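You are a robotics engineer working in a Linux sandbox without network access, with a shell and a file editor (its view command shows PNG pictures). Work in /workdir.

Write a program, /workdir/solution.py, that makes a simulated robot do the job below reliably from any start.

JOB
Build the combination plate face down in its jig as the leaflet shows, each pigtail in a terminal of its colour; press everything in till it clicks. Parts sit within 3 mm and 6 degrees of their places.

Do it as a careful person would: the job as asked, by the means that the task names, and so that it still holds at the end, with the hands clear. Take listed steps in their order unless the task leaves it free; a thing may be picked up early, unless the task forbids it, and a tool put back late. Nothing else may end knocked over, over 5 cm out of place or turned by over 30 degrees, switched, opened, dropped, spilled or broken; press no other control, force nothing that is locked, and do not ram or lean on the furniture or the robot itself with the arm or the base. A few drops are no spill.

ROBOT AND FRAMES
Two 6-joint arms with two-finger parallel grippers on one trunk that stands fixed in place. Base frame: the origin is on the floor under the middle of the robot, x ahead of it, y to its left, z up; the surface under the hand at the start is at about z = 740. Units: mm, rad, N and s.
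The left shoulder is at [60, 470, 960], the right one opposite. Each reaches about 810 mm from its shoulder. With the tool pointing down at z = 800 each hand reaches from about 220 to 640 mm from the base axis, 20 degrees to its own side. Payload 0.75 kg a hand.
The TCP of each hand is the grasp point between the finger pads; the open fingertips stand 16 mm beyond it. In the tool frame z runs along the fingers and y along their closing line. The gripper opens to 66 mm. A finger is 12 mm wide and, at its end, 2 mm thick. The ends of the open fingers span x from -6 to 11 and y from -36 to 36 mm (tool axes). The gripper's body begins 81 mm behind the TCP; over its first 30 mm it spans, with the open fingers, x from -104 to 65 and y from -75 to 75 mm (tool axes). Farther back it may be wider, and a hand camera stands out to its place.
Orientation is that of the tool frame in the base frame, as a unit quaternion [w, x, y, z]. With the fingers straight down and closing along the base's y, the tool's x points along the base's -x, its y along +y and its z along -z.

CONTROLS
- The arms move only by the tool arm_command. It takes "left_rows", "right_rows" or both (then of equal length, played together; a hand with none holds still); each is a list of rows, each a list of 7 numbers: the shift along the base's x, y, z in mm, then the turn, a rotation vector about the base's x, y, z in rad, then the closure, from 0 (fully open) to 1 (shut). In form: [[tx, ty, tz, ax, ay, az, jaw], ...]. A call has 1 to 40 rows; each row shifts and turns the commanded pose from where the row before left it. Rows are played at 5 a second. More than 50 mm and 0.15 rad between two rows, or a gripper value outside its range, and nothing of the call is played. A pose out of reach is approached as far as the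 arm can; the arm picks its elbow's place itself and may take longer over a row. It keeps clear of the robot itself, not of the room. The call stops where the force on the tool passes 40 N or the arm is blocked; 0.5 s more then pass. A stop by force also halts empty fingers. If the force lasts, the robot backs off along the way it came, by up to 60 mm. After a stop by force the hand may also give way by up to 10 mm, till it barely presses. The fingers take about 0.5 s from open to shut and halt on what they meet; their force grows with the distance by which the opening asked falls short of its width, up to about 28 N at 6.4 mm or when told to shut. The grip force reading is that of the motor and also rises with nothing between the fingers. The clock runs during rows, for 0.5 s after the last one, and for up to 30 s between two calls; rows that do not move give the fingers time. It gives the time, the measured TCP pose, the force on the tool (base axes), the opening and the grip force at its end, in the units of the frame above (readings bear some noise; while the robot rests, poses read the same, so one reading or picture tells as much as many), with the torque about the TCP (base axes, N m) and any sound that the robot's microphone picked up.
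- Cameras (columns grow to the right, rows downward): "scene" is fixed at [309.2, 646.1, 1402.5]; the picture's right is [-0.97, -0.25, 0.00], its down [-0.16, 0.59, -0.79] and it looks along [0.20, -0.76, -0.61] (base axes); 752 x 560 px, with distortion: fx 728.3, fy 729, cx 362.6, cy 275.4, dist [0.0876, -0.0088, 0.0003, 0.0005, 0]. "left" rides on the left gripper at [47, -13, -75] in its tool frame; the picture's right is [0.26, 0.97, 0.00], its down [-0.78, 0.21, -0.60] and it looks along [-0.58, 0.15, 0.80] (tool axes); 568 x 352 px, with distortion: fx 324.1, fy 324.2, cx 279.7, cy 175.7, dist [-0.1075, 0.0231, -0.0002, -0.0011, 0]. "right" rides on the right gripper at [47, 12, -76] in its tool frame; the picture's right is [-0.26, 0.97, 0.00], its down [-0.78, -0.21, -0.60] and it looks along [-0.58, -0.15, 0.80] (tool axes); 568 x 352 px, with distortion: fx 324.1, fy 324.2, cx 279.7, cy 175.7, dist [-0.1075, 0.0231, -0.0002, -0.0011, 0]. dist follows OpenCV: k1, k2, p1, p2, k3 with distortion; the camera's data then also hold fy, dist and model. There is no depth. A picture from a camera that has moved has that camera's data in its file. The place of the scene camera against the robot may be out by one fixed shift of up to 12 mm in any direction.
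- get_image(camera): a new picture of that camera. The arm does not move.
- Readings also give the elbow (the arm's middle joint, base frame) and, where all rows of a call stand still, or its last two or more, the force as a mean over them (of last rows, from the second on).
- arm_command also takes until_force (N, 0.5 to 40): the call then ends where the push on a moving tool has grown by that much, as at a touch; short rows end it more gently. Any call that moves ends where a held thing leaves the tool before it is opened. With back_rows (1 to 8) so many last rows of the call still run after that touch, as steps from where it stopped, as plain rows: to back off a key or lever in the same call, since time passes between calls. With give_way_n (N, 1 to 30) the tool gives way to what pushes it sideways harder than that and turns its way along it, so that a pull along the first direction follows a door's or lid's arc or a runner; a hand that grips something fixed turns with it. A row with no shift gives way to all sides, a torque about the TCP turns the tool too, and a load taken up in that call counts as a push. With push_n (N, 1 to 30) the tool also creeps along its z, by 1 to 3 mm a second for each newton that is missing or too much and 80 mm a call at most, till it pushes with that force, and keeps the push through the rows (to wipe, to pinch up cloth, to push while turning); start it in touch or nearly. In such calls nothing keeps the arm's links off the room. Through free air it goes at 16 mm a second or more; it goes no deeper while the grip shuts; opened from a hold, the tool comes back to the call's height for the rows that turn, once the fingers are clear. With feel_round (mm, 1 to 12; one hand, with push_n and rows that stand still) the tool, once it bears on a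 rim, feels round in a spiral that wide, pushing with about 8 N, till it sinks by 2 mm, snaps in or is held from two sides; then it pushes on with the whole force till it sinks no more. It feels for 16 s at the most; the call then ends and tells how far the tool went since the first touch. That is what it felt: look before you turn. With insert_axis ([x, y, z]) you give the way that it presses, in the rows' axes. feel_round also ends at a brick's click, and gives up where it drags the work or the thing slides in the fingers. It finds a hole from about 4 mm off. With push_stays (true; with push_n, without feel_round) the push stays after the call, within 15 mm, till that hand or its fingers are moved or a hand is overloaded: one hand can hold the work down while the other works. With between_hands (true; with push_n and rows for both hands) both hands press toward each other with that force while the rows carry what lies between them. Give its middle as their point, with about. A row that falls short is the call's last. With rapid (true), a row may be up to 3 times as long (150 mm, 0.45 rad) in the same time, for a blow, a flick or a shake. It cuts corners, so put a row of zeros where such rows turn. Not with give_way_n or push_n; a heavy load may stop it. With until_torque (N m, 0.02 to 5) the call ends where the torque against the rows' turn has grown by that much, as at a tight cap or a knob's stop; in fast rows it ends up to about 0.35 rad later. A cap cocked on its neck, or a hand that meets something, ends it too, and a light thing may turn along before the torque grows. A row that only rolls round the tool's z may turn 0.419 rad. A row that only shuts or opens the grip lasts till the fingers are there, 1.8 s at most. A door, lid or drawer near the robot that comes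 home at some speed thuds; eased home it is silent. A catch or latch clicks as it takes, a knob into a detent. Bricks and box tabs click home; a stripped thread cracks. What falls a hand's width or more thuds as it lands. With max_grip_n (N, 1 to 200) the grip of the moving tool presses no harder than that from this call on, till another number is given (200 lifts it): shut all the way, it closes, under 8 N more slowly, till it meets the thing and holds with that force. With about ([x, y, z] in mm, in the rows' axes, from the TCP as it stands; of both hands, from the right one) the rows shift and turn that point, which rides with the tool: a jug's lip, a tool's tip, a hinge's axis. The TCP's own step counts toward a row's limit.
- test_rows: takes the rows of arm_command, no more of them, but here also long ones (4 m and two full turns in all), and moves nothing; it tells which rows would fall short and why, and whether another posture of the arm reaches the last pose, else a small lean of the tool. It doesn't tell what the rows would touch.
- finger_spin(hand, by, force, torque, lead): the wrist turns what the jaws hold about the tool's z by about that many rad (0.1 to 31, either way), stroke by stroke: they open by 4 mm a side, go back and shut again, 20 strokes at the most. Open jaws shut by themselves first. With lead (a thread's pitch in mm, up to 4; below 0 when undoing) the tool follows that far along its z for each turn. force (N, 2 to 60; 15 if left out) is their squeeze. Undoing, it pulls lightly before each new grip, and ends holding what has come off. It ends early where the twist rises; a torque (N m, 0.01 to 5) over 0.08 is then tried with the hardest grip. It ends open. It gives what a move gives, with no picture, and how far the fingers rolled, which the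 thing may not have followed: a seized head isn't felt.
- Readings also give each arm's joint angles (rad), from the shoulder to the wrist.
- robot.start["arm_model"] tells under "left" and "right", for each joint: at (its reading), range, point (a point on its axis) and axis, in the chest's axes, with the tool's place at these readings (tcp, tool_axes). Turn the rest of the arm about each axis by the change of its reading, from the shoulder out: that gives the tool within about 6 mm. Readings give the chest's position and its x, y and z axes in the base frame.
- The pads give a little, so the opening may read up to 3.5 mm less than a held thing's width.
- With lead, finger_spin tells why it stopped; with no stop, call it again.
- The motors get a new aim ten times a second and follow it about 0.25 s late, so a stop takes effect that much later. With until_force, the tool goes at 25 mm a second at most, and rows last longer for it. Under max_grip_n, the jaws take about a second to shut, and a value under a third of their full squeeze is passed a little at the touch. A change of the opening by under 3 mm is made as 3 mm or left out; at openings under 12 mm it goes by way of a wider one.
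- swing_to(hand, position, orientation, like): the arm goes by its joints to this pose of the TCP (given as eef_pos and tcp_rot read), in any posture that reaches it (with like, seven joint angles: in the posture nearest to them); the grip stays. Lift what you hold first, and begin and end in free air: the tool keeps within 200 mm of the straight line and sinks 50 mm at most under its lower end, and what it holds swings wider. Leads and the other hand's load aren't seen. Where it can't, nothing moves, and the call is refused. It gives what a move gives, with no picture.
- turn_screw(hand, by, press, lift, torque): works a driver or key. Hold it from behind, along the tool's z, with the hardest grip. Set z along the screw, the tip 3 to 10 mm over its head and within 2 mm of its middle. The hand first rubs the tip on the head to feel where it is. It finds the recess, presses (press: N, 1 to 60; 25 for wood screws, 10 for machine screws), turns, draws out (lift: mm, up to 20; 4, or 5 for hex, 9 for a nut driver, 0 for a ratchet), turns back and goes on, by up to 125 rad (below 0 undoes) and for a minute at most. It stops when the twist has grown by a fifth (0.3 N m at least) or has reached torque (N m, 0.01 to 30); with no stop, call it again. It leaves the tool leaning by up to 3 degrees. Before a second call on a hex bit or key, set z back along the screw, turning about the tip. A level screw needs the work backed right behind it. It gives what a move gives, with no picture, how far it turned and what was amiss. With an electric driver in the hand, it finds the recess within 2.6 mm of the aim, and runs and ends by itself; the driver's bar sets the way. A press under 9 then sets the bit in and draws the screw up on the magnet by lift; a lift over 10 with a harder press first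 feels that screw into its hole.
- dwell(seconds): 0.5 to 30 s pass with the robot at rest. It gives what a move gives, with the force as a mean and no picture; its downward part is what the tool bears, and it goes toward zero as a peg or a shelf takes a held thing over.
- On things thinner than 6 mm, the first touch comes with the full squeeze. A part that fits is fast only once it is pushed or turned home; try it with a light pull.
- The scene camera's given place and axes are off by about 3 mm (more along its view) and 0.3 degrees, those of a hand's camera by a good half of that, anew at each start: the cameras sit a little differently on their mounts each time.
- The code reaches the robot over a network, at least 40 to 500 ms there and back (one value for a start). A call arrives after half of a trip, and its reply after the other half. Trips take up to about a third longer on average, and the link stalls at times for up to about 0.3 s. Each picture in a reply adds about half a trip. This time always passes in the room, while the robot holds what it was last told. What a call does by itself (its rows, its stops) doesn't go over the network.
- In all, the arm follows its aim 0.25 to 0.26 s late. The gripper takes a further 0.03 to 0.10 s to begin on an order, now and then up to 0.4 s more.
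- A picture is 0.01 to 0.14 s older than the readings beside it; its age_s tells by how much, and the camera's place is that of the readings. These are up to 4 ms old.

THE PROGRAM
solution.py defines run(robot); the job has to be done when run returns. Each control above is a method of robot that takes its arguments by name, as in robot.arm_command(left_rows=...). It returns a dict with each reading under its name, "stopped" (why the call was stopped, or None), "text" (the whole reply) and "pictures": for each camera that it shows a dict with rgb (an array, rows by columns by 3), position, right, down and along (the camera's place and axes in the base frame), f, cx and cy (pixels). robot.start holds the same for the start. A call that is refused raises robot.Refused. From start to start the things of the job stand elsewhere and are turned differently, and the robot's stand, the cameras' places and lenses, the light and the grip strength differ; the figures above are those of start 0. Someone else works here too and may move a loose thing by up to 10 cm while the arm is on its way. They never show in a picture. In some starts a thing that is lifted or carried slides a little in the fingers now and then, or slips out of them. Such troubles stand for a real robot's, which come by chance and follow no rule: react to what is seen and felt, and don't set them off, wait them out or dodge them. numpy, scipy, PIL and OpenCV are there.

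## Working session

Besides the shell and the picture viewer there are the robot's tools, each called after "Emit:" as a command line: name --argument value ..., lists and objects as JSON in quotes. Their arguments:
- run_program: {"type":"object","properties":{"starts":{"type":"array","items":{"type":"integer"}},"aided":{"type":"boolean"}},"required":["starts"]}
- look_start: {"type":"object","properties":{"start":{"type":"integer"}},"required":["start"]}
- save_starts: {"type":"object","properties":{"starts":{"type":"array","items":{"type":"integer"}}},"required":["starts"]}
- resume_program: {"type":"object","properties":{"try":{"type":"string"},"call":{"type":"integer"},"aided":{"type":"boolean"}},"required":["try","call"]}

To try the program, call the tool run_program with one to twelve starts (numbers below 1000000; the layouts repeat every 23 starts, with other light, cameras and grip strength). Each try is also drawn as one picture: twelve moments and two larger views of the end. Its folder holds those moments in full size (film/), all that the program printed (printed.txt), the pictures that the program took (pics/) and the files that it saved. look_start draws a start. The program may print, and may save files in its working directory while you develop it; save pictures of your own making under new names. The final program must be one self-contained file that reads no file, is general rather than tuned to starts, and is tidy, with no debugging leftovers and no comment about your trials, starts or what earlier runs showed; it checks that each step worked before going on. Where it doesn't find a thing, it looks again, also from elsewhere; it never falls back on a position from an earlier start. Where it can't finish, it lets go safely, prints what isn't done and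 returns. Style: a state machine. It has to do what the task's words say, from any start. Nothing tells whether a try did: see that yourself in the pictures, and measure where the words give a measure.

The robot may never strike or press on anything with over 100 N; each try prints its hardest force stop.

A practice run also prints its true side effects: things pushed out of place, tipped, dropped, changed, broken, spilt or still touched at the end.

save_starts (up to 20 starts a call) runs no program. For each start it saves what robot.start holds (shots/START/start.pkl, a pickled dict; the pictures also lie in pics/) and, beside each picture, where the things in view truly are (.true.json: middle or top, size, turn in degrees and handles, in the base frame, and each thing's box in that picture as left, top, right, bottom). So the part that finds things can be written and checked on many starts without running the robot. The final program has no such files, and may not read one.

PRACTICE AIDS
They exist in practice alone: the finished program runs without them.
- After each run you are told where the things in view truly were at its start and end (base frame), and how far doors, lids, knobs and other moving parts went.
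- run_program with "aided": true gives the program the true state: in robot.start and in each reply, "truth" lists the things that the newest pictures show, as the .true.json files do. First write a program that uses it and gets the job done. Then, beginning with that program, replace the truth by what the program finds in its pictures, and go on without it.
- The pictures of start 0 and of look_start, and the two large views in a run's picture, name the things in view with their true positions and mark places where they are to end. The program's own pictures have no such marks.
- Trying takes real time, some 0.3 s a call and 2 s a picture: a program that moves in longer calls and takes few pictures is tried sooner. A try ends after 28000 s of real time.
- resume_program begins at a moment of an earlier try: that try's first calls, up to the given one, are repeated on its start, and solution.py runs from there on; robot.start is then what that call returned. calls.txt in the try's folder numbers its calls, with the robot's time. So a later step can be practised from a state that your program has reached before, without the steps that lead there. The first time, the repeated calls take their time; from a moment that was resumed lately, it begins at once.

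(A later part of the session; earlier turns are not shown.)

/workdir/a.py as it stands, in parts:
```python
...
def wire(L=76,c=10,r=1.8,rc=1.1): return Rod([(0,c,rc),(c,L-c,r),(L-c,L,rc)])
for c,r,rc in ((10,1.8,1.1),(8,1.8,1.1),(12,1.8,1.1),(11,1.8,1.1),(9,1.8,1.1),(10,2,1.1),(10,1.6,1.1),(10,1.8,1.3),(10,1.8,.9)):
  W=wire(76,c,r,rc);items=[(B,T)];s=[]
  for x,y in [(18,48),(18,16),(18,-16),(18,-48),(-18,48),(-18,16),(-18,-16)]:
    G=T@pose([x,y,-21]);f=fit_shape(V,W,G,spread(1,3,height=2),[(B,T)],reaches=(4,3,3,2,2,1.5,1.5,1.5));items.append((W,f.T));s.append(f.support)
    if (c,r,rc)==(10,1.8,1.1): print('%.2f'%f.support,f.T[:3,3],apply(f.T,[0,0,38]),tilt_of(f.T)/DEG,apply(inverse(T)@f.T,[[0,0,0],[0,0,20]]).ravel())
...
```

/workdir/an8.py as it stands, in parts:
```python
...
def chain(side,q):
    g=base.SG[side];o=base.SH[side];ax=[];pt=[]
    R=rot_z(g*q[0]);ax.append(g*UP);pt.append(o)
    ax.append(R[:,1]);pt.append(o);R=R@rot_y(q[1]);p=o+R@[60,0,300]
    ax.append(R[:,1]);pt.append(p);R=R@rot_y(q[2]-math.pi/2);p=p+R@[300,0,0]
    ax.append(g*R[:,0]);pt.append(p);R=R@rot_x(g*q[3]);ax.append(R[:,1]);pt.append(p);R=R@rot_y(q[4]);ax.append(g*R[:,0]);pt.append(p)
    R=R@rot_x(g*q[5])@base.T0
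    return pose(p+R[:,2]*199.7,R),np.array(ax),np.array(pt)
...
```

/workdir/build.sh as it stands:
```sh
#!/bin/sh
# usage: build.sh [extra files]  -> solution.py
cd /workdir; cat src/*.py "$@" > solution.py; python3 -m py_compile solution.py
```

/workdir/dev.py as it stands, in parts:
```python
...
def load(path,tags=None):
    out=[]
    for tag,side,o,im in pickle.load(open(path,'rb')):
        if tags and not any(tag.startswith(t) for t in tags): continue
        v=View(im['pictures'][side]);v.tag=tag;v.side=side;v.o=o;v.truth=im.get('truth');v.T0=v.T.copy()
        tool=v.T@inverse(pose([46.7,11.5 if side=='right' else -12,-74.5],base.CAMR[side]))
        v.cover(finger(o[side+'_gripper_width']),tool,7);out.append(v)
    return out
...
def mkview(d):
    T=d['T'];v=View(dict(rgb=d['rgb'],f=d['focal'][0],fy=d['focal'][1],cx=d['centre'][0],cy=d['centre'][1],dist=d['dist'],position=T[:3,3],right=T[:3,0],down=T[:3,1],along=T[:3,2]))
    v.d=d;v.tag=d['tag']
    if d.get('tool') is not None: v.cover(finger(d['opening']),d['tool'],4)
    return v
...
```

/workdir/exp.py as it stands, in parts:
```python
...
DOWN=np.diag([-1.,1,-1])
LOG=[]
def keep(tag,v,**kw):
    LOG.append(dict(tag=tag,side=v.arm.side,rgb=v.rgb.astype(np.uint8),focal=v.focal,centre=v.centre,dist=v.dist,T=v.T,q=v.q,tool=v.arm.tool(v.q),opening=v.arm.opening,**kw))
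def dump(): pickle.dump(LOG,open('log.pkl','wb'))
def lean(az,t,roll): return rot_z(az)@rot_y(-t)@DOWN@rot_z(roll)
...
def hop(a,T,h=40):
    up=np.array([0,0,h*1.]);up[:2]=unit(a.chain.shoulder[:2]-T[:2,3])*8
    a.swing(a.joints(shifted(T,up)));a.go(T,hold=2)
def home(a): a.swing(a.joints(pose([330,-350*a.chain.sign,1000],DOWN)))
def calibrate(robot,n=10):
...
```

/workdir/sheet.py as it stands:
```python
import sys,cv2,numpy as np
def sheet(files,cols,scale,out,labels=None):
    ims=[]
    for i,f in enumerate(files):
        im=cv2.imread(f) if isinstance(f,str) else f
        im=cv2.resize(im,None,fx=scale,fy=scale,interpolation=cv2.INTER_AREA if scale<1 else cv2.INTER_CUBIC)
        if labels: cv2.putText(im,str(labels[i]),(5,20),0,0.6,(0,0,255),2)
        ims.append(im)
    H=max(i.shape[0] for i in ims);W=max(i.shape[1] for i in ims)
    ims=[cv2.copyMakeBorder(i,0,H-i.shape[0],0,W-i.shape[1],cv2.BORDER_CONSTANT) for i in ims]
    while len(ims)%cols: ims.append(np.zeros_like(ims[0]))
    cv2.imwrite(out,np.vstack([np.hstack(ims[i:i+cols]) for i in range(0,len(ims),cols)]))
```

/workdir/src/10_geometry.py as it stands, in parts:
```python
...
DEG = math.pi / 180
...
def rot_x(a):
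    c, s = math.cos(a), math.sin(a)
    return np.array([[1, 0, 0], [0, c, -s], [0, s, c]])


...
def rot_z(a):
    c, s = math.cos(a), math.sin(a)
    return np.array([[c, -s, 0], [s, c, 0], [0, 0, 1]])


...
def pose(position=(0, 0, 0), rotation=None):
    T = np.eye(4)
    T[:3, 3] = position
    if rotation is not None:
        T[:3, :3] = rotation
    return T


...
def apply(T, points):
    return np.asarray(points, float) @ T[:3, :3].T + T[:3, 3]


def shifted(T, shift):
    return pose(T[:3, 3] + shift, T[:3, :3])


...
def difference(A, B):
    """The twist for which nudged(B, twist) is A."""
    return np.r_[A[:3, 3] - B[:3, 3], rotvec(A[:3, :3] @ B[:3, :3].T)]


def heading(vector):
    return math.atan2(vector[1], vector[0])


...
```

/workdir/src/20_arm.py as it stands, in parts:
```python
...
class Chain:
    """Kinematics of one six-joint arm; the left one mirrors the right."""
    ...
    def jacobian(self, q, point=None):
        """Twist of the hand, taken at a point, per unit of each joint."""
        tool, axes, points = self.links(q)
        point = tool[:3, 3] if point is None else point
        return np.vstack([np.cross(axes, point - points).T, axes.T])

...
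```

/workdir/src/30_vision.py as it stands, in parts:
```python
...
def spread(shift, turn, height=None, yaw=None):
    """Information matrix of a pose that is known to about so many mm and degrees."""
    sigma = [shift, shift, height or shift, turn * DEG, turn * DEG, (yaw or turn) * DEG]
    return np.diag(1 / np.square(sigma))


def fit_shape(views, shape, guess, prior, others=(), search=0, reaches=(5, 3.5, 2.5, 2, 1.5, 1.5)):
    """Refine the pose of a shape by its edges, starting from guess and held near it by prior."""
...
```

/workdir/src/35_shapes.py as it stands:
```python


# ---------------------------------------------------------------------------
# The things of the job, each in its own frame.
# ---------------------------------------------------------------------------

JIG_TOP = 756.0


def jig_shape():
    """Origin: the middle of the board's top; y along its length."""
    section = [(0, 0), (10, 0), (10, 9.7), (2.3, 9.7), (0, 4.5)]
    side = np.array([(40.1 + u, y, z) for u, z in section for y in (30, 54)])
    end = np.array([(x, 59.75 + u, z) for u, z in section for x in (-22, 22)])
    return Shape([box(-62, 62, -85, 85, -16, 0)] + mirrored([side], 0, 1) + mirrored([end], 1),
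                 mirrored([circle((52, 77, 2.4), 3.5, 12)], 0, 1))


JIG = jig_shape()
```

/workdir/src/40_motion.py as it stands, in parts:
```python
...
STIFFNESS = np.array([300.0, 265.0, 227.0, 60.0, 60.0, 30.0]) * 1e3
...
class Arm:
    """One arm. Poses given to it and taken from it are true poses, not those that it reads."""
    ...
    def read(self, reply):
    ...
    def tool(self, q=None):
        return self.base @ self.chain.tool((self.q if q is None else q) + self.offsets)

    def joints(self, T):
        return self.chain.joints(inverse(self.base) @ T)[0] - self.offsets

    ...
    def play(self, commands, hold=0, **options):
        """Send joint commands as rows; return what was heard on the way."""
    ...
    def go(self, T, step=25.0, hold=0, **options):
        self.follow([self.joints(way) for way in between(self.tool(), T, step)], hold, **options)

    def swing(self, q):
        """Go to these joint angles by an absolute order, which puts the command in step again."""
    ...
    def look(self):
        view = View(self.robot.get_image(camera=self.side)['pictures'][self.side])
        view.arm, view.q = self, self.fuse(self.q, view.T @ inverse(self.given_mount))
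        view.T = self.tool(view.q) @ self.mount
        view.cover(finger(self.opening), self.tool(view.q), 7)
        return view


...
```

View /workdir/v/a.png

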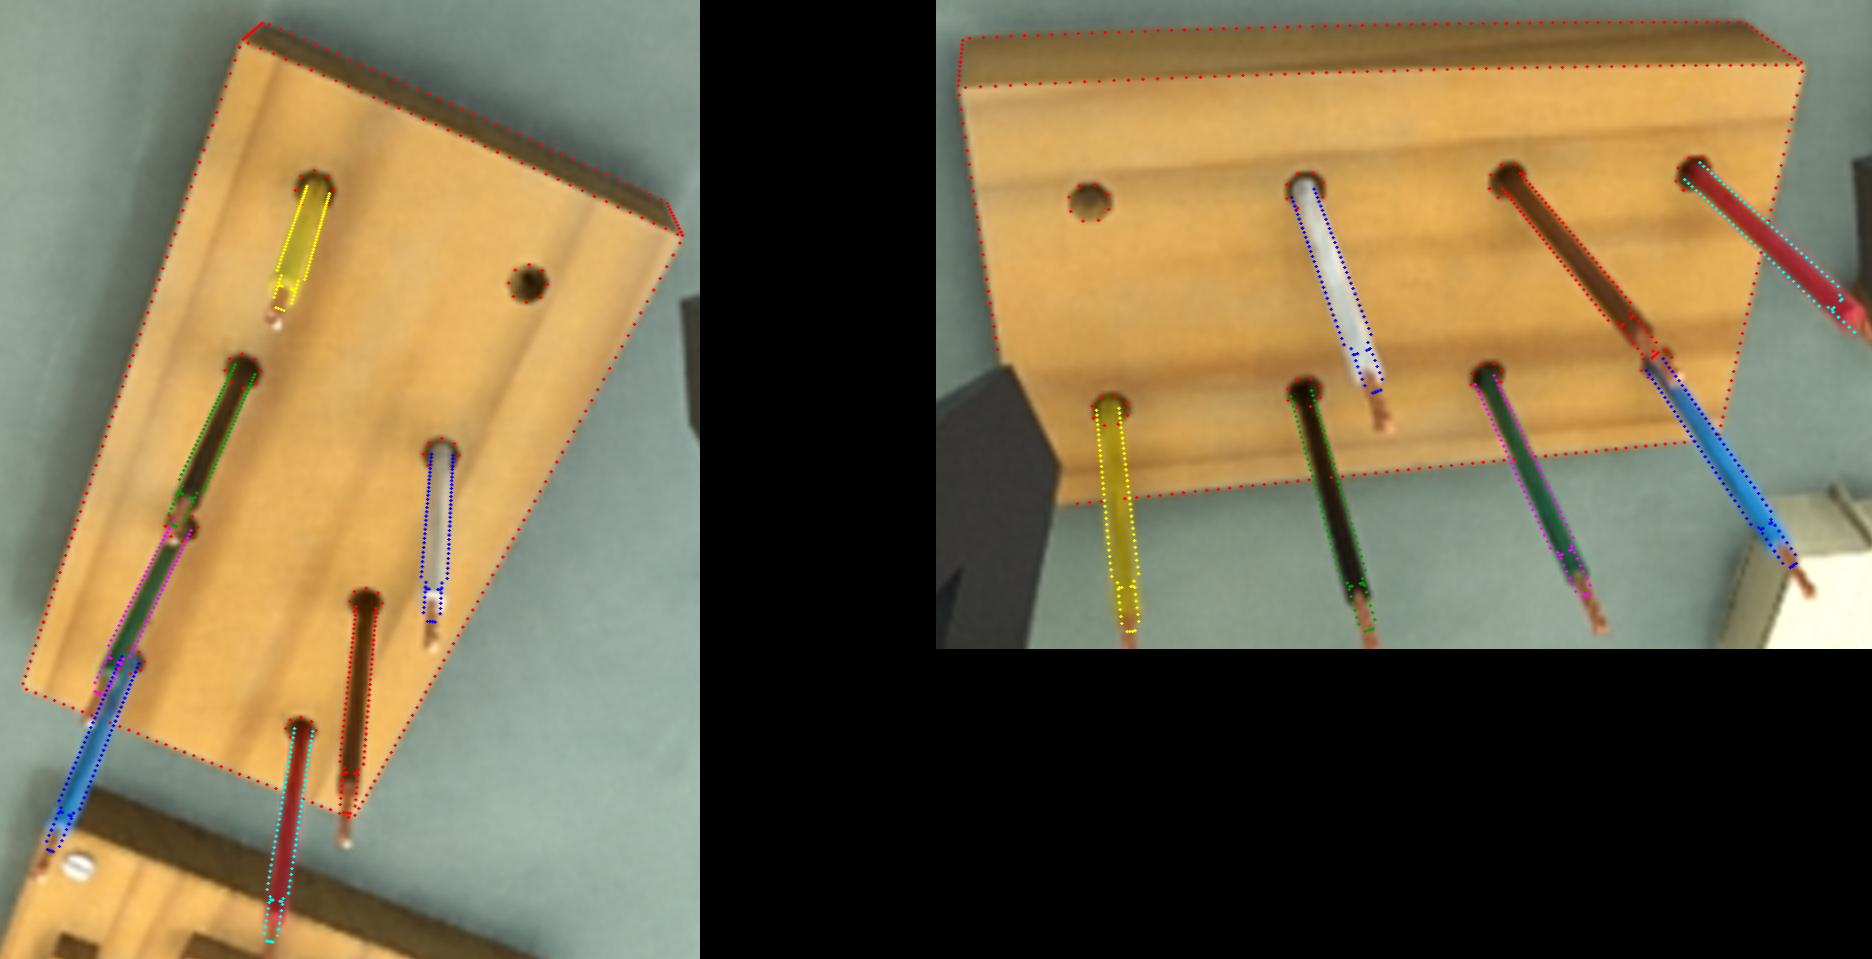

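```bash
cd /workdir; sed -i 's/x,y,-21\]/x,y,-12]/; s/(10,2,1.1),(10,1.6,1.1),(10,1.8,1.3),(10,1.8,.9)/(10,1.7,1.1),(10,1.6,1.1),(10,1.8,1.0),(10,1.8,.9)/' a.py; python3 a.py
cat >> src/35_shapes.py <<'E'
E
cat > e2.py <<'E'
VERB=False
def rec(tag,a,**kw): LOG.append(dict(tag=tag,side=a.side,q=a.q.copy(),cmd=a.command.copy(),force=a.force,torque=np.array(a.reply[a.side+'_wrist_torque']),true=a.tool(),offsets=a.offsets,text=a.reply['text'][-200:],**kw))
def run(robot):
    A,cal=calibrate(robot,5);rng=np.random.default_rng(1);J=cal.jig[:3,3];a=A[0]
    a.jaw=1.0
    # noise: zero rows, tiny rows
    T=pose(J+[0,0,60],lean(heading(J-a.chain.shoulder),25*DEG,0));hop(a,T)
    for k in range(5): a.play([],hold=2);rec('zero',a)
    for k in range(8): a.play([a.command+[0.0005,0,0,0,0,0]],hold=2);rec('tiny',a)
    for k in range(8): a.play([a.command+[0,0,0,0,0.002,0]],hold=2);rec('tiny5',a)
    for k in range(8): a.play([a.command+[0,0,0,0,-0.002,0]],hold=2);rec('tiny5',a)
    # pressing on the jig
    for R,P in ((lean(heading(J-a.chain.shoulder),25*DEG,0),J),(rot_x(25*DEG)@DOWN@rot_z(90*DEG),J+[0,-20,0]),(lean(0.8,0,0),np.array([350,-330,740.]))):
        tip=np.array([2.5,0,16]);T=pose(P-R@tip+[0,0,12],R);hop(a,T);rec('hover',a)
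        a.go(shifted(T,[0,0,-13]),step=4,hold=3);rec('touch',a)
        c0=a.command.copy();Jm=a.chain.jacobian(a.q,apply(a.chain.tool(a.q),tip))[:3]
        for F in ([0,0,-4],[0,0,-8],[0,0,-12],[0,0,-16],[0,0,-20],[0,0,-24],[0,0,-28],[0,0,-20],[0,0,-10],[0,0,0]):
            c=c0+Jm.T@F/STIFFNESS;a.play([a.command+(c-a.command)*k for k in (.33,.67,1)],hold=4);rec('press',a,F=F)
            if F[2]==-28: keep('pressed',a.look(),J=cal.jig)
            if not a.in_step: print(a.reply['text']);break
        keep('relaxed',a.look(),J=cal.jig)
        a.go(shifted(a.tool(),[0,0,50]))
    home(a);dump()
E
./build.sh exp.py e2.py
```

```text
0.5477924147649272 [ 523.13 -215.02  762.14]
support 0.880 a=36.03(0.04), b=64.01(0.06), h=21.71(0.33), hx=18.03(0.06), p=15.99(0.03), r=3.21(0.05) [ 523.82 -214.87  761.32] tilt 0.14
[-0.04 -0.14 -0.2 ]
0.78 [ 541.72 -167.1   747.21] [ 541.75 -168.16  785.19] 1.6097956124188344 [ 17.7   47.85 -14.12  17.77  47.27   5.87]
0.76 [ 541.68 -199.16  749.17] [ 542.34 -200.18  787.15] 1.8360379100879707 [ 17.77  15.78 -12.18  18.17  15.23   7.81]
0.78 [ 541.77 -230.98  749.36] [ 541.55 -232.15  787.34] 1.7838483023573197 [ 17.98 -16.04 -12.02  17.91 -16.67   7.97]
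0.73 [ 541.39 -262.73  749.37] [ 540.3  -263.45  787.35] 1.970788976693412 [ 17.71 -47.79 -12.03  17.18 -48.19   7.96]
0.87 [ 505.94 -166.68  747.81] [ 504.71 -167.1   785.78] 1.966317912216637 [-18.08  48.14 -13.44 -18.68  47.91   6.55]
0.79 [ 505.95 -198.4   747.52] [ 504.69 -198.23  785.5 ] 1.9180215863859402 [-17.97  16.42 -13.75 -18.58  16.49   6.24]
0.76 [ 505.58 -230.7   747.41] [ 505.78 -231.84  785.39] 1.7507677412357638 [-18.22 -15.87 -13.88 -18.06 -16.49   6.11]
10 1.8 1.1 0.7821970369155815
8 1.8 1.1 0.7583285775023081
12 1.8 1.1 0.7799248727431032
11 1.8 1.1 0.7954101247874993
9 1.8 1.1 0.7712517708587691
10 1.7 1.1 0.7849765939983194
10 1.6 1.1 0.7937591919109586
10 1.8 1.0 0.7810070791928707
10 1.8 0.9 0.7814172851551547
```

Emit:
run_program --starts '[0]' --aided true

```text
start 0: the program ran to its end; ended at 178 s after 124 calls; force stops 0; side effects: none; picture: runs/009_start0/film.png
truly, at the start (base frame, mm): white face plate middle [313.0, -52.0, 744.0], turned 64.0 degrees; black module frame middle [558.0, 168.0, 761.0], turned -129.0 degrees; white socket module middle [311.0, -208.0, 751.0], turned 84.0 degrees; cream switch module middle [624.0, -107.0, 751.0], turned 88.0 degrees; grey bell push module middle [628.0, -34.0, 751.0], turned 68.0 degrees; blue pigtail middle [548.0, -168.0, 788.0], turned -90.0 degrees; green pigtail middle [549.0, -200.0, 788.0], turned -90.0 degrees; red pigtail middle [511.0, -167.0, 788.0], turned -90.0 degrees; black pigtail middle [548.0, -232.0, 788.0], turned -90.0 degrees; brown pigtail middle [511.0, -198.0, 788.0], turned -90.0 degrees; yellow pigtail middle [547.0, -264.0, 788.0], turned -90.0 degrees; white pigtail middle [512.0, -232.0, 788.0], turned -90.0 degrees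; third blue terminal lever middle [443.0, -364.0, 776.0], turned to 60.0 degrees (shut 0.0, open 60.0); third orange terminal lever middle [460.0, -356.0, 776.0], turned to 60.0 degrees (shut 0.0, open 60.0); second blue terminal lever middle [452.0, -382.0, 776.0], turned to 60.0 degrees (shut 0.0, open 60.0); second orange terminal lever middle [469.0, -374.0, 776.0], turned to 60.0 degrees (shut 0.0, open 60.0)
truly, at the end (base frame, mm): white face plate middle [313.0, -52.0, 744.0], turned 64.0 degrees; black module frame middle [558.0, 168.0, 761.0], turned -129.0 degrees; cream switch module middle [624.0, -107.0, 751.0], turned 88.0 degrees; grey bell push module middle [628.0, -34.0, 751.0], turned 68.0 degrees; blue pigtail middle [548.0, -168.0, 788.0], turned -90.0 degrees; green pigtail middle [549.0, -200.0, 788.0], turned -90.0 degrees; red pigtail middle [511.0, -167.0, 788.0], turned -90.0 degrees; black pigtail middle [548.0, -232.0, 788.0], turned -90.0 degrees; brown pigtail middle [512.0, -201.0, 788.0], turned -90.0 degrees; yellow pigtail middle [547.0, -264.0, 788.0], turned -90.0 degrees; white pigtail middle [512.0, -232.0, 788.0], turned -90.0 degrees; second blue terminal lever middle [452.0, -382.0, 776.0], turned to 60.0 degrees (shut 0.0, open 60.0); third orange terminal lever middle [460.0, -356.0, 776.0], turned to 60.0 degrees (shut 0.0, open 60.0); first blue terminal lever middle [460.0, -399.0, 776.0], turned to 60.0 degrees (shut 0.0, open 60.0); second orange terminal lever middle [469.0, -374.0, 776.0], turned to 60.0 degrees (shut 0.0, open 60.0); first orange terminal lever middle [477.0, -392.0, 776.0], turned to 60.0 degrees (shut 0.0, open 60.0)
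truly, parts that move: third blue terminal lever turns from 0 (shut) to 60 (open) degrees: 60 at the start, 60 to 60 on the way, 60 at the end; third orange terminal lever turns from 0 (shut) to 60 (open) degrees: 60 at the start, 60 to 60 on the way, 60 at the end; second blue terminal lever turns from 0 (shut) to 60 (open) degrees: 60 at the start, 60 to 60 on the way, 60 at the end; second orange terminal lever turns from 0 (shut) to 60 (open) degrees: 60 at the start, 60 to 60 on the way, 60 at the end; first blue terminal lever turns from 0 (shut) to 60 (open) degrees: 60 at the start, 60 to 60 on the way, 60 at the end; first orange terminal lever turns from 0 (shut) to 60 (open) degrees: 60 at the start, 60 to 60 on the way, 60 at the end
right [-0.84 -0.07  0.04  2.26  1.83  0.27] [ 47.5   11.98 -74.4 ] [ 0.07 -0.16 -0.07  0.1   0.11 -0.07]
left [ 0.24 -0.01  0.19 -0.84  0.95 -2.55] [ 48.55 -12.55 -76.24] [-0.06  0.16 -0.01 -0.02  0.06 -0.02]
jig [485.77 -29.63 756.01] [-0.01 -0.01 -0.3 ]
```

```bash
cd /workdir; cat > a.py <<'E'
from dev import *
L=pickle.load(open('runs/009_start0/log.pkl','rb'));c=Chain('right');ref=None
for d in L:
    if 'cmd' in d:
        tip=apply(d['true'],[2.5,0,16]);J=c.jacobian(d['q']);tau=J.T@np.r_[d['force'],d['torque']*1000]/1000
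        print(d['tag'].ljust(5),d.get('F',[0,0,0])[2],((d['q']-d['cmd'])*1000).round(1),'tip',tip.round(1),'f',d['force'].round(0),'tau',tau.round(1))
    elif d['tag']!='jig':
        v=mkview(d)
        if d['T'][1,3]>-250:
            f=fit_shape([v],JIG,d['J'],spread(3,2));print('   ',d['tag'],'%.2f %d'%(f.support,f.count),difference(f.T,d['J'])*[1,1,1,57,57,57])
E
python3 a.py
```

```text
zero  0 [ 3.1  6.2 14.2 -3.1 10.6  0.1] tip [488.2 -26.9 800. ] f [-8. -8.  2.] tau [-0.1  0.5  3.  -0.   2.1 -0. ]
zero  0 [ 3.1  6.2 14.2 -3.1 10.6  0.1] tip [488.2 -26.9 800. ] f [-8. -8.  2.] tau [-0.1  0.5  3.  -0.   2.1 -0. ]
zero  0 [ 3.1  6.2 14.2 -3.1 10.6  0.1] tip [488.2 -26.9 800. ] f [-8. -8.  2.] tau [ 0.1  0.3  2.8  0.   2.  -0. ]
zero  0 [ 3.1  6.2 14.2 -3.1 10.6  0.1] tip [488.2 -26.9 800. ] f [-8. -8.  2.] tau [-0.1  0.8  3.  -0.   2.  -0. ]
zero  0 [ 3.1  6.2 14.2 -3.1 10.6  0.1] tip [488.2 -26.9 800. ] f [-8. -9.  1.] tau [-0.3  1.2  3.3 -0.   2.2  0. ]
tiny  0 [ 2.6  6.2 14.2 -3.1 10.6  0.1] tip [488.2 -26.9 800. ] f [-7. -8.  2.] tau [-0.2  0.5  2.9 -0.   2.   0. ]
tiny  0 [ 2.2  8.5 11.2 -3.1 10.7  0.1] tip [488.6 -26.5 799.7] f [-8. -9.  2.] tau [-0.1  0.6  3.  -0.1  2.  -0.1]
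tiny  0 [ 1.7  8.4 11.3 -3.  10.2  2.1] tip [488.6 -26.4 799.7] f [-7. -8.  3.] tau [-0.1  0.   2.4 -0.   1.8  0. ]
tiny  0 [ 1.1  8.3 11.2 -3.   1.9  2.3] tip [489.8 -25.2 800.6] f [-4. -2.  2.] tau [ 0.7 -0.4  0.8  0.1  0.8 -0. ]
tiny  0 [ 0.6  8.3 11.2 -3.   1.9  2.3] tip [489.8 -25.2 800.6] f [-3. -3.  2.] tau [-0.1 -0.6  0.6 -0.   0.7 -0. ]
tiny  0 [ 0.1  8.3 11.2 -3.   1.9  2.3] tip [489.8 -25.2 800.6] f [-3. -4.  1.] tau [-0.3  0.3  1.4 -0.1  1.  -0. ]
tiny  0 [-0.4  8.5 11.  -3.2  1.4  2.3] tip [490.  -25.1 800.6] f [-2. -3.  2.] tau [-0.3 -0.4  0.7 -0.1  0.7 -0. ]
tiny  0 [-0.9  8.5 11.  -3.2  1.4  2.3] tip [490.  -25.1 800.6] f [-2. -3.  2.] tau [-0.5 -0.7  0.4 -0.1  0.7 -0. ]
tiny5 0 [-0.9  8.5 11.  -3.2 -0.6  2.3] tip [490.  -25.1 800.6] f [-4. -3.  2.] tau [ 0.3 -0.2  1.   0.   0.8 -0. ]
tiny5 0 [-0.9  8.5 11.  -3.2 -2.6  2.3] tip [490.  -25.1 800.6] f [-2. -3.  2.] tau [-0.6 -0.7  0.4 -0.1  0.6 -0. ]
tiny5 0 [-0.7  8.5 11.  -0.8  2.5  2.3] tip [488.7 -25.8 800. ] f [-6. -7.  2.] tau [-0.1  0.1  2.1 -0.   1.3 -0. ]
tiny5 0 [-0.7  8.5 11.  -0.8  0.5  2.3] tip [488.7 -25.8 800. ] f [-8. -7.  1.] tau [ 0.6  0.5  2.4  0.1  1.5 -0.1]
tiny5 0 [-0.7  8.5 11.  -0.8 -1.5  2.3] tip [488.7 -25.8 800. ] f [-6. -7.  2.] tau [-0.6  0.1  2.1 -0.1  1.3 -0. ]
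tiny5 0 [-0.7  8.5 11.  -0.8 -3.5  2.3] tip [488.7 -25.8 800. ] f [-0. -1.  2.] tau [-0.2 -1.  -0.4 -0.1  0.  -0. ]
tiny5 0 [-0.9  8.6 11.   2.7  0.6  0.2] tip [487.5 -26.4 799.4] f [-6. -7.  1.] tau [-0.3  0.7  2.5 -0.1  1.4 -0. ]
tiny5 0 [-0.9  8.6 11.   2.7 -1.4  0.2] tip [487.5 -26.4 799.4] f [-7. -7.  2.] tau [ 0.2  0.2  2.2  0.   1.4 -0. ]
tiny5 0 [-0.9  8.6 11.   2.7  0.6  0.2] tip [487.5 -26.4 799.4] f [-6. -8.  2.] tau [-0.7  0.3  2.3 -0.2  1.5 -0.1]
tiny5 0 [-1.   9.   6.7  2.6  7.1  0.2] tip [487.9 -26.2 800.2] f [-9. -9.  0.] tau [ 0.1  1.3  3.6  0.   2.  -0. ]
tiny5 0 [-1.   9.   6.7  2.6  9.1  0.2] tip [487.9 -26.2 800.2] f [-9. -9.  1.] tau [ 0.4  1.   3.4  0.1  2.  -0. ]
tiny5 0 [-1.   9.6  5.9 -6.2  6.4  5.4] tip [489.6 -26.3 800.6] f [-2. -3.  2.] tau [-0.4 -0.5  0.7 -0.1  0.7  0. ]
tiny5 0 [-0.7  9.5  6.  -7.6  8.5  5.8] tip [489.5 -26.3 800.6] f [-5. -7.  1.] tau [-0.5  0.6  2.3 -0.   1.5  0. ]
tiny5 0 [-0.7  9.5  6.  -7.6 10.5  5.8] tip [489.5 -26.3 800.6] f [-6. -7.  1.] tau [-0.   0.4  2.3  0.   1.5  0. ]
tiny5 0 [-0.6  8.8  6.6 -2.7 12.4  5.5] tip [488.9 -25.8 800.9] f [-4. -5.  3.] tau [-0.3 -0.6  1.3 -0.1  1.1 -0. ]
tiny5 0 [-0.8  9.2  6.3  3.2  1.7 -5. ] tip [490.2 -23.5 801.8] f [-1. -2.  2.] tau [-0.3 -0.8  0.1 -0.1  0.4 -0. ]
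hover 0 [ 1.   3.7 21.1 -2.2  0.3 -2. ] tip [486.4 -31.4 767.6] f [-7. -8.  2.] tau [-0.1  0.6  2.9 -0.   1.9 -0. ]
touch 0 [-4.6 -3.9 19.4 -7.7  4.8  4.9] tip [487.3 -30.5 759.4] f [ -8. -10.   7.] tau [-1.  -1.8  2.1 -0.2  2.  -0.1]
press -4 [ -5.2 -10.6   7.7  -3.    3.7  -1.9] tip [487.3 -30.2 759.2] f [ -9. -11.  12.] tau [-0.8 -4.6  0.7 -0.1  1.4  0. ]
press -8 [ -5.  -19.7   1.3  -4.4  -3.5   1.8] tip [487.5 -30.  759.2] f [ 1. -2. 15.] tau [-1.2 -8.9 -4.7 -0.2 -0.9 -0. ]
press -12 [ -4.7 -28.9  -4.9  -6.7 -10.    4.5] tip [487.5 -30.1 759.1] f [ 0. -2. 19.] tau [ -1.  -11.1  -6.   -0.3  -1.3  -0. ]
press -16 [ -4.8 -38.  -12.5  -4.6 -13.9  -0.2] tip [487.3 -30.  759.2] f [-0. -3. 16.] tau [-1.2 -9.7 -5.1 -0.3 -1.4 -0. ]
press -20 [ -4.2 -47.  -18.9  -8.9 -20.3   4.9] tip [487.4 -30.  759.1] f [ 8.  7. 19.] tau [ -0.8 -13.6 -10.1  -0.2  -3.4   0. ]
press -24 [ -5.6 -56.3 -25.1  -2.6 -26.8  -0.3] tip [487.4 -30.1 759. ] f [ 6.  4. 25.] tau [ -0.8 -16.9 -11.4  -0.3  -3.9  -0.1]
press -28 [ -5.  -65.7 -31.2  -4.9 -33.1   1.8] tip [487.2 -30.  759. ] f [10.  7. 28.] tau [ -1.2 -19.5 -13.9  -0.3  -4.9   0. ]
    pressed 0.63 315 [-0.16  0.23 -0.28  0.08 -0.13  0.02]
press -20 [ -5.  -47.2 -18.7  -4.2 -20.3   1.8] tip [487.3 -30.  759.1] f [ 3.  0. 24.] tau [ -1.3 -15.1  -9.2  -0.4  -2.8  -0. ]
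press -10 [ -4.8 -23.9  -3.3  -4.9  -4.1   2.5] tip [487.3 -30.  759.2] f [-1. -2. 14.] tau [-0.1 -8.4 -4.3 -0.1 -0.8  0. ]
press 0 [-4.6  0.1 12.5  1.4  3.3 -2.2] tip [487.8 -28.4 759.5] f [-7. -8.  6.] tau [-0.2 -1.6  1.6 -0.1  1.6 -0. ]
    relaxed 0.63 288 [-0.1   0.04  0.01  0.01 -0.27 -0.02]
hover 0 [-3.   2.8 18.  -3.1  2.1 -3.3] tip [485.8 -49.8 768.9] f [-9. -8.  2.] tau [ 0.4  0.9  3.2 -0.4  2.3 -0.1]
touch 0 [-2.3 -1.  16.6 -1.7 -0.1 -7.4] tip [486.8 -48.4 758.8] f [-4. -4.  5.] tau [ 0.4 -1.6  0.5  0.   1.1 -0. ]
press -4 [-2.9 -8.2  7.6  3.1 -0.3 -7.1] tip [487.1 -48.3 758.7] f [-2. -3.  8.] tau [-0.4 -4.1 -1.3  0.2  0.4  0. ]
press -8 [ -3.3 -16.9   1.8   8.8  -3.5  -5.3] tip [487.1 -48.2 758.6] f [ 0. -1. 12.] tau [-0.5 -7.2 -3.7  0.5 -0.3 -0. ]
press -12 [ -3.7 -25.9  -3.8  13.3  -6.1  -5. ] tip [487.1 -48.4 758.6] f [-5. -5. 15.] tau [-0.2 -7.7 -2.8  0.6  0.4  0. ]
press -16 [ -4.4 -34.2 -10.1  19.6  -9.3  -5.3] tip [487.3 -48.3 758.4] f [ 5.  4. 20.] tau [ -0.5 -12.8  -8.3   1.4  -1.8   0. ]
press -20 [ -4.5 -43.1 -15.8  23.7 -12.3  -9. ] tip [487.3 -48.4 758.3] f [ 1. -0. 24.] tau [ -0.8 -14.5  -8.1   1.3  -1.4   0. ]
press -24 [ -4.5 -52.2 -21.6  27.7 -15.4  -6.7] tip [487.3 -48.4 758.3] f [-1. -0. 25.] tau [ -0.  -15.3  -8.2   1.5  -1.2   0. ]
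press -28 [ -4.9 -60.5 -28.5  31.5 -18.2  -4.5] tip [487.6 -48.4 758.3] f [11.  9. 28.] tau [ -1.1 -19.4 -13.6   2.1  -3.8   0.1]
    pressed 0.82 108 [ 0.95 -0.23 -0.66 -0.04  0.37 -0.07]
press -20 [ -4.7 -43.2 -15.7  23.4 -12.5  -3.1] tip [487.4 -48.5 758.3] f [ 1.  3. 22.] tau [  0.7 -13.8  -8.1   1.6  -1.4   0. ]
press -10 [ -4.9 -19.5  -4.6  13.3  -0.3  -5. ] tip [487.3 -48.4 758.6] f [ 0. -0. 14.] tau [-0.2 -8.  -4.2  0.8 -0.4  0.1]
press 0 [-4.2  3.3  8.2  0.7  9.3 -0.2] tip [487.2 -48.3 758.7] f [-3. -6. 10.] tau [-1.2 -4.5 -1.   0.   0.8  0. ]
    relaxed 0.82 108 [ 0.6  -0.01 -0.29 -0.1   0.31 -0.04]
hover 0 [ 5.6 -0.7 13.  -6.3  5.7 12. ] tip [ 348.9 -330.7  751.7] f [-5. -3.  4.] tau [-0.3  0.2  2.3  0.   1.4  0.1]
touch 0 [ 4.8  0.7  7.5 -3.4 14.6  3.1] tip [ 348.8 -330.   739.2] f [-6. -3.  5.] tau [-0.  -0.2  2.3 -0.   1.4 -0. ]
press -4 [ 3.3 -4.5  4.7 -3.7 11.3  3. ] tip [ 349.6 -330.1  739.2] f [-5. -1. 14.] tau [ 0.5 -3.   0.7  0.1  1.4 -0. ]
press -8 [ 3.5 -9.6  3.2 -5.1  9.   3.4] tip [ 349.6 -330.2  739.1] f [-8. -4. 18.] tau [-0.2 -4.4  0.9  0.   1.5  0.1]
press -12 [  3.  -14.4   0.4  -3.7   8.7   1.4] tip [ 349.6 -330.2  739. ] f [-7. -3. 20.] tau [ 0.1 -5.1  0.1  0.   1.3 -0. ]
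press -16 [  2.9 -19.3  -1.9  -3.9   6.6   1.4] tip [ 349.7 -330.2  738.9] f [-0. -1. 29.] tau [-0.3 -9.  -3.9 -0.1  0.4  0. ]
press -20 [  2.  -24.2  -4.6  -1.1   6.4  -2.7] tip [ 349.7 -330.1  738.9] f [-0. -1. 30.] tau [-0.1 -9.3 -4.  -0.2  0.3 -0. ]
press -24 [  3.4 -28.8  -7.5  -4.8   6.5   2.7] tip [ 349.6 -330.1  738.8] f [-2.  0. 29.] tau [ 0.2 -9.1 -3.7  0.1  0.3  0. ]
press -28 [  3.6 -33.7 -10.3  -6.5   6.3   3.9] tip [ 349.7 -330.2  738.8] f [-0.  0. 32.] tau [  0.1 -10.   -4.5   0.1   0.2   0.1]
press -20 [  4.7 -24.2  -4.5  -8.3   6.5   6.2] tip [ 349.7 -330.1  738.9] f [-6. -2. 28.] tau [ 0.2 -8.2 -1.9  0.1  0.9  0. ]
press -10 [  3.2 -11.9   2.2  -4.2   7.4   2.7] tip [ 349.7 -330.1  738.9] f [-3. -2. 25.] tau [-0.  -7.1 -1.9 -0.   0.9 -0. ]
press 0 [ 4.8  0.2  8.7 -9.2  9.   8.2] tip [ 349.7 -330.2  739.1] f [-8. -3. 19.] tau [ 0.2 -4.3  1.1  0.1  1.8  0. ]
```

```bash
cd /workdir
cat > e3.py <<'E'
def rec(tag,a,**kw): LOG.append(dict(tag=tag,side=a.side,q=a.q.copy(),cmd=a.command.copy(),true=a.tool(),text=a.reply['text'][-200:],**kw))
def raw(a,c):
    T=a.chain.tool(c);x,y,z,w=Rotation.from_matrix(T[:3,:3]).as_quat();a.command=c
    a.read(a.robot.swing_to(hand=a.side,position=T[:3,3].tolist(),orientation=[w,x,y,z],like=np.insert(c,2,0.0).tolist()))
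def run(robot):
    a=Arm(robot,'right');home(Arm(robot,'left'));rng=np.random.default_rng(0)
    T=pose([490,-30,880],lean(0.8,25*DEG,0));hop(a,T)
    for k in range(8): raw(a,a.command+[0.0005,0,0,0,0,0]);rec('sw1',a)
    for k in range(8): raw(a,a.command+[0,0,0,0,0.002,0]);rec('sw5',a)
    for k in range(8): raw(a,a.command+[0,0,0,0,-0.002,0]);rec('sw5',a)
    for mode,step in (('fast',25),('mid',4),('slow',1),('swing',0)):
        for k in range(8):
            a.go(shifted(T,[0,0,30]));a.go(shifted(T,[0,0,10]))
            if step: a.go(T,step=step,hold=1)
            else: a.swing(a.joints(T))
            rec(mode,a,goal=T)
    dump()
E
./build.sh exp.py e3.py
```

```text
(no output)
```

Emit:
run_program --starts '[5]' --aided true

```text
start 5: the program ran to its end; ended at 137 s after 123 calls; force stops 0; side effects: none; picture: runs/010_start5/film.png
truly, at the start (base frame, mm): white face plate middle [342.0, 27.0, 744.0], turned 35.0 degrees; black module frame middle [589.0, 249.0, 755.0], turned -94.0 degrees; white socket module middle [649.0, -211.0, 751.0], turned -51.0 degrees; cream switch module middle [382.0, -145.0, 751.0], turned -99.0 degrees; grey bell push module middle [650.0, -64.0, 751.0], turned -47.0 degrees; blue pigtail middle [598.0, -168.0, 788.0], turned -90.0 degrees; green pigtail middle [599.0, -200.0, 788.0], turned -90.0 degrees; red pigtail middle [561.0, -167.0, 788.0], turned -90.0 degrees; black pigtail middle [598.0, -232.0, 788.0], turned -90.0 degrees; brown pigtail middle [561.0, -199.0, 788.0], turned -90.0 degrees; yellow pigtail middle [597.0, -264.0, 788.0], turned -90.0 degrees; white pigtail middle [562.0, -232.0, 788.0], turned -90.0 degrees; third blue terminal lever middle [493.0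, -364.0, 776.0], turned to 60.0 degrees (shut 0.0, open 60.0); second blue terminal lever middle [501.0, -382.0, 776.0], turned to 60.0 degrees (shut 0.0, open 60.0); third orange terminal lever middle [510.0, -356.0, 776.0], turned to 60.0 degrees (shut 0.0, open 60.0); second orange terminal lever middle [519.0, -374.0, 776.0], turned to 60.0 degrees (shut 0.0, open 60.0)
truly, at the end (base frame, mm): white face plate middle [342.0, 27.0, 744.0], turned 35.0 degrees; black module frame middle [589.0, 249.0, 755.0], turned -94.0 degrees; white socket module middle [649.0, -211.0, 751.0], turned -51.0 degrees; cream switch module middle [382.0, -145.0, 751.0], turned -99.0 degrees; grey bell push module middle [650.0, -64.0, 751.0], turned -47.0 degrees; blue pigtail middle [598.0, -168.0, 788.0], turned -90.0 degrees; green pigtail middle [599.0, -200.0, 788.0], turned -90.0 degrees; red pigtail middle [561.0, -167.0, 788.0], turned -90.0 degrees; black pigtail middle [598.0, -232.0, 788.0], turned -90.0 degrees; yellow pigtail middle [597.0, -264.0, 788.0], turned -90.0 degrees; combination plate leaflet middle [844.0, -14.0, 873.0], turned -93.0 degrees
truly, parts that move: third blue terminal lever turns from 0 (shut) to 60 (open) degrees: 60 at the start, 60 to 60 on the way, 60 at the end; second blue terminal lever turns from 0 (shut) to 60 (open) degrees: 60 at the start, 60 to 60 on the way, 60 at the end; third orange terminal lever turns from 0 (shut) to 60 (open) degrees: 60 at the start, 60 to 60 on the way, 60 at the end; second orange terminal lever turns from 0 (shut) to 60 (open) degrees: 60 at the start, 60 to 60 on the way, 60 at the end
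```

```bash
cd /workdir; cat > a.py <<'E'
from dev import *
L=pickle.load(open(sorted(glob.glob('runs/*/log.pkl'))[-1],'rb'))
for d in L:
    if d['tag'].startswith('sw') and 'goal' not in d: print(d['tag'].ljust(5),((d['q']-d['cmd'])*1000).round(1),d['true'][:3,3].round(1))
for m in ('fast','mid','slow','swing'):
    D=np.array([np.r_[(d['q']-d['cmd'])*1000,difference(d['true'],d['goal'])[:3]] for d in L if d['tag']==m]);print(m,D.mean(0).round(1),D.std(0).round(1))
E
python3 a.py
```

```text
sw1   [-2.4 13.1 -0.9 -0.7  4.8  0.4] [490.4 -29.5 877. ]
sw1   [-2.9 13.1 -0.9 -0.7  4.8  0.4] [490.4 -29.5 877. ]
sw1   [-2.  13.1 -1.  -0.9  4.8  2.2] [489.8 -29.  877. ]
sw1   [-2.5 13.1 -1.  -0.9  4.8  2.2] [489.8 -29.  877. ]
sw1   [-3.  13.1 -1.  -0.9  4.8  2.2] [489.8 -29.  877. ]
sw1   [-2.2 13.  -0.8 -2.4  5.1  4.2] [489.3 -28.6 877. ]
sw1   [-2.7 13.  -0.8 -2.4  5.1  4.2] [489.3 -28.6 877. ]
sw1   [-2.4 13.  -0.8 -2.4  5.   5.1] [489.  -28.3 877. ]
sw5   [-2.2 13.  -0.8 -2.4  3.   5.2] [488.9 -28.2 877. ]
sw5   [-1.6 12.9 -0.5  1.1  1.  -1.4] [488.2 -27.6 876.9]
sw5   [-1.6 12.9 -0.5  1.1 -1.  -1.4] [488.2 -27.6 876.9]
sw5   [-1.9 13.5  2.8  1.4 -3.  -1.5] [487.7 -28.4 875.4]
sw5   [-1.4 13.1  4.4  1.3 -1.2 -1.7] [486.7 -29.  874.7]
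sw5   [-1.4 13.1  4.4  1.3 -3.2 -1.7] [486.7 -29.  874.7]
sw5   [-1.4 13.1  4.7  1.3 -5.1 -1.7] [486.6 -29.  874.6]
sw5   [-1.3 13.1  4.3  1.  -5.2 -1.7] [486.5 -29.2 874.5]
sw5   [-1.3 13.1  4.3  1.  -3.2 -1.7] [486.5 -29.2 874.5]
sw5   [-1.6 13.1  4.2  1.2  1.6 -1.7] [486.2 -29.7 874.4]
sw5   [-1.6 13.   4.4  1.2  3.7 -1.7] [486.2 -29.7 874.4]
sw5   [-1.6 13.   4.3  0.9  7.8 -1.7] [486.  -30.  874.2]
sw5   [-1.6 13.   4.3  3.  10.  -2. ] [485.7 -29.8 874.2]
sw5   [-1.2 13.2  4.2  3.1  2.8 -2.1] [486.7 -28.4 874.8]
sw5   [-1.2 13.2  4.5  2.7  1.8 -2.2] [487.1 -28.1 875. ]
sw5   [-1.2 13.2  4.5  2.7  3.8 -2.2] [487.1 -28.1 875. ]
fast [-2.4  3.9  7.9  2.1  0.5 -3.6  0.5 -0.2  0.3] [4.2 5.8 7.7 2.8 4.7 4.1 0.9 1.3 2.7]
mid [ 0.4  5.5  2.7 -0.9  4.2  1.5  0.7  0.4  0.9] [2.4 2.5 6.3 3.2 2.9 4.5 0.7 0.5 0.6]
slow [-4.7  5.1  9.3  4.4 -3.  -5.5  0.5 -0.6 -1.2] [0.9 1.7 2.9 3.  3.8 2.4 0.5 0.5 0.7]
swing [ 0.8  5.1  1.5  0.2  6.2 -0.9  0.4  0.6  1.5] [3.2 2.2 5.1 3.2 4.  3.7 0.5 0.4 0.5]
```

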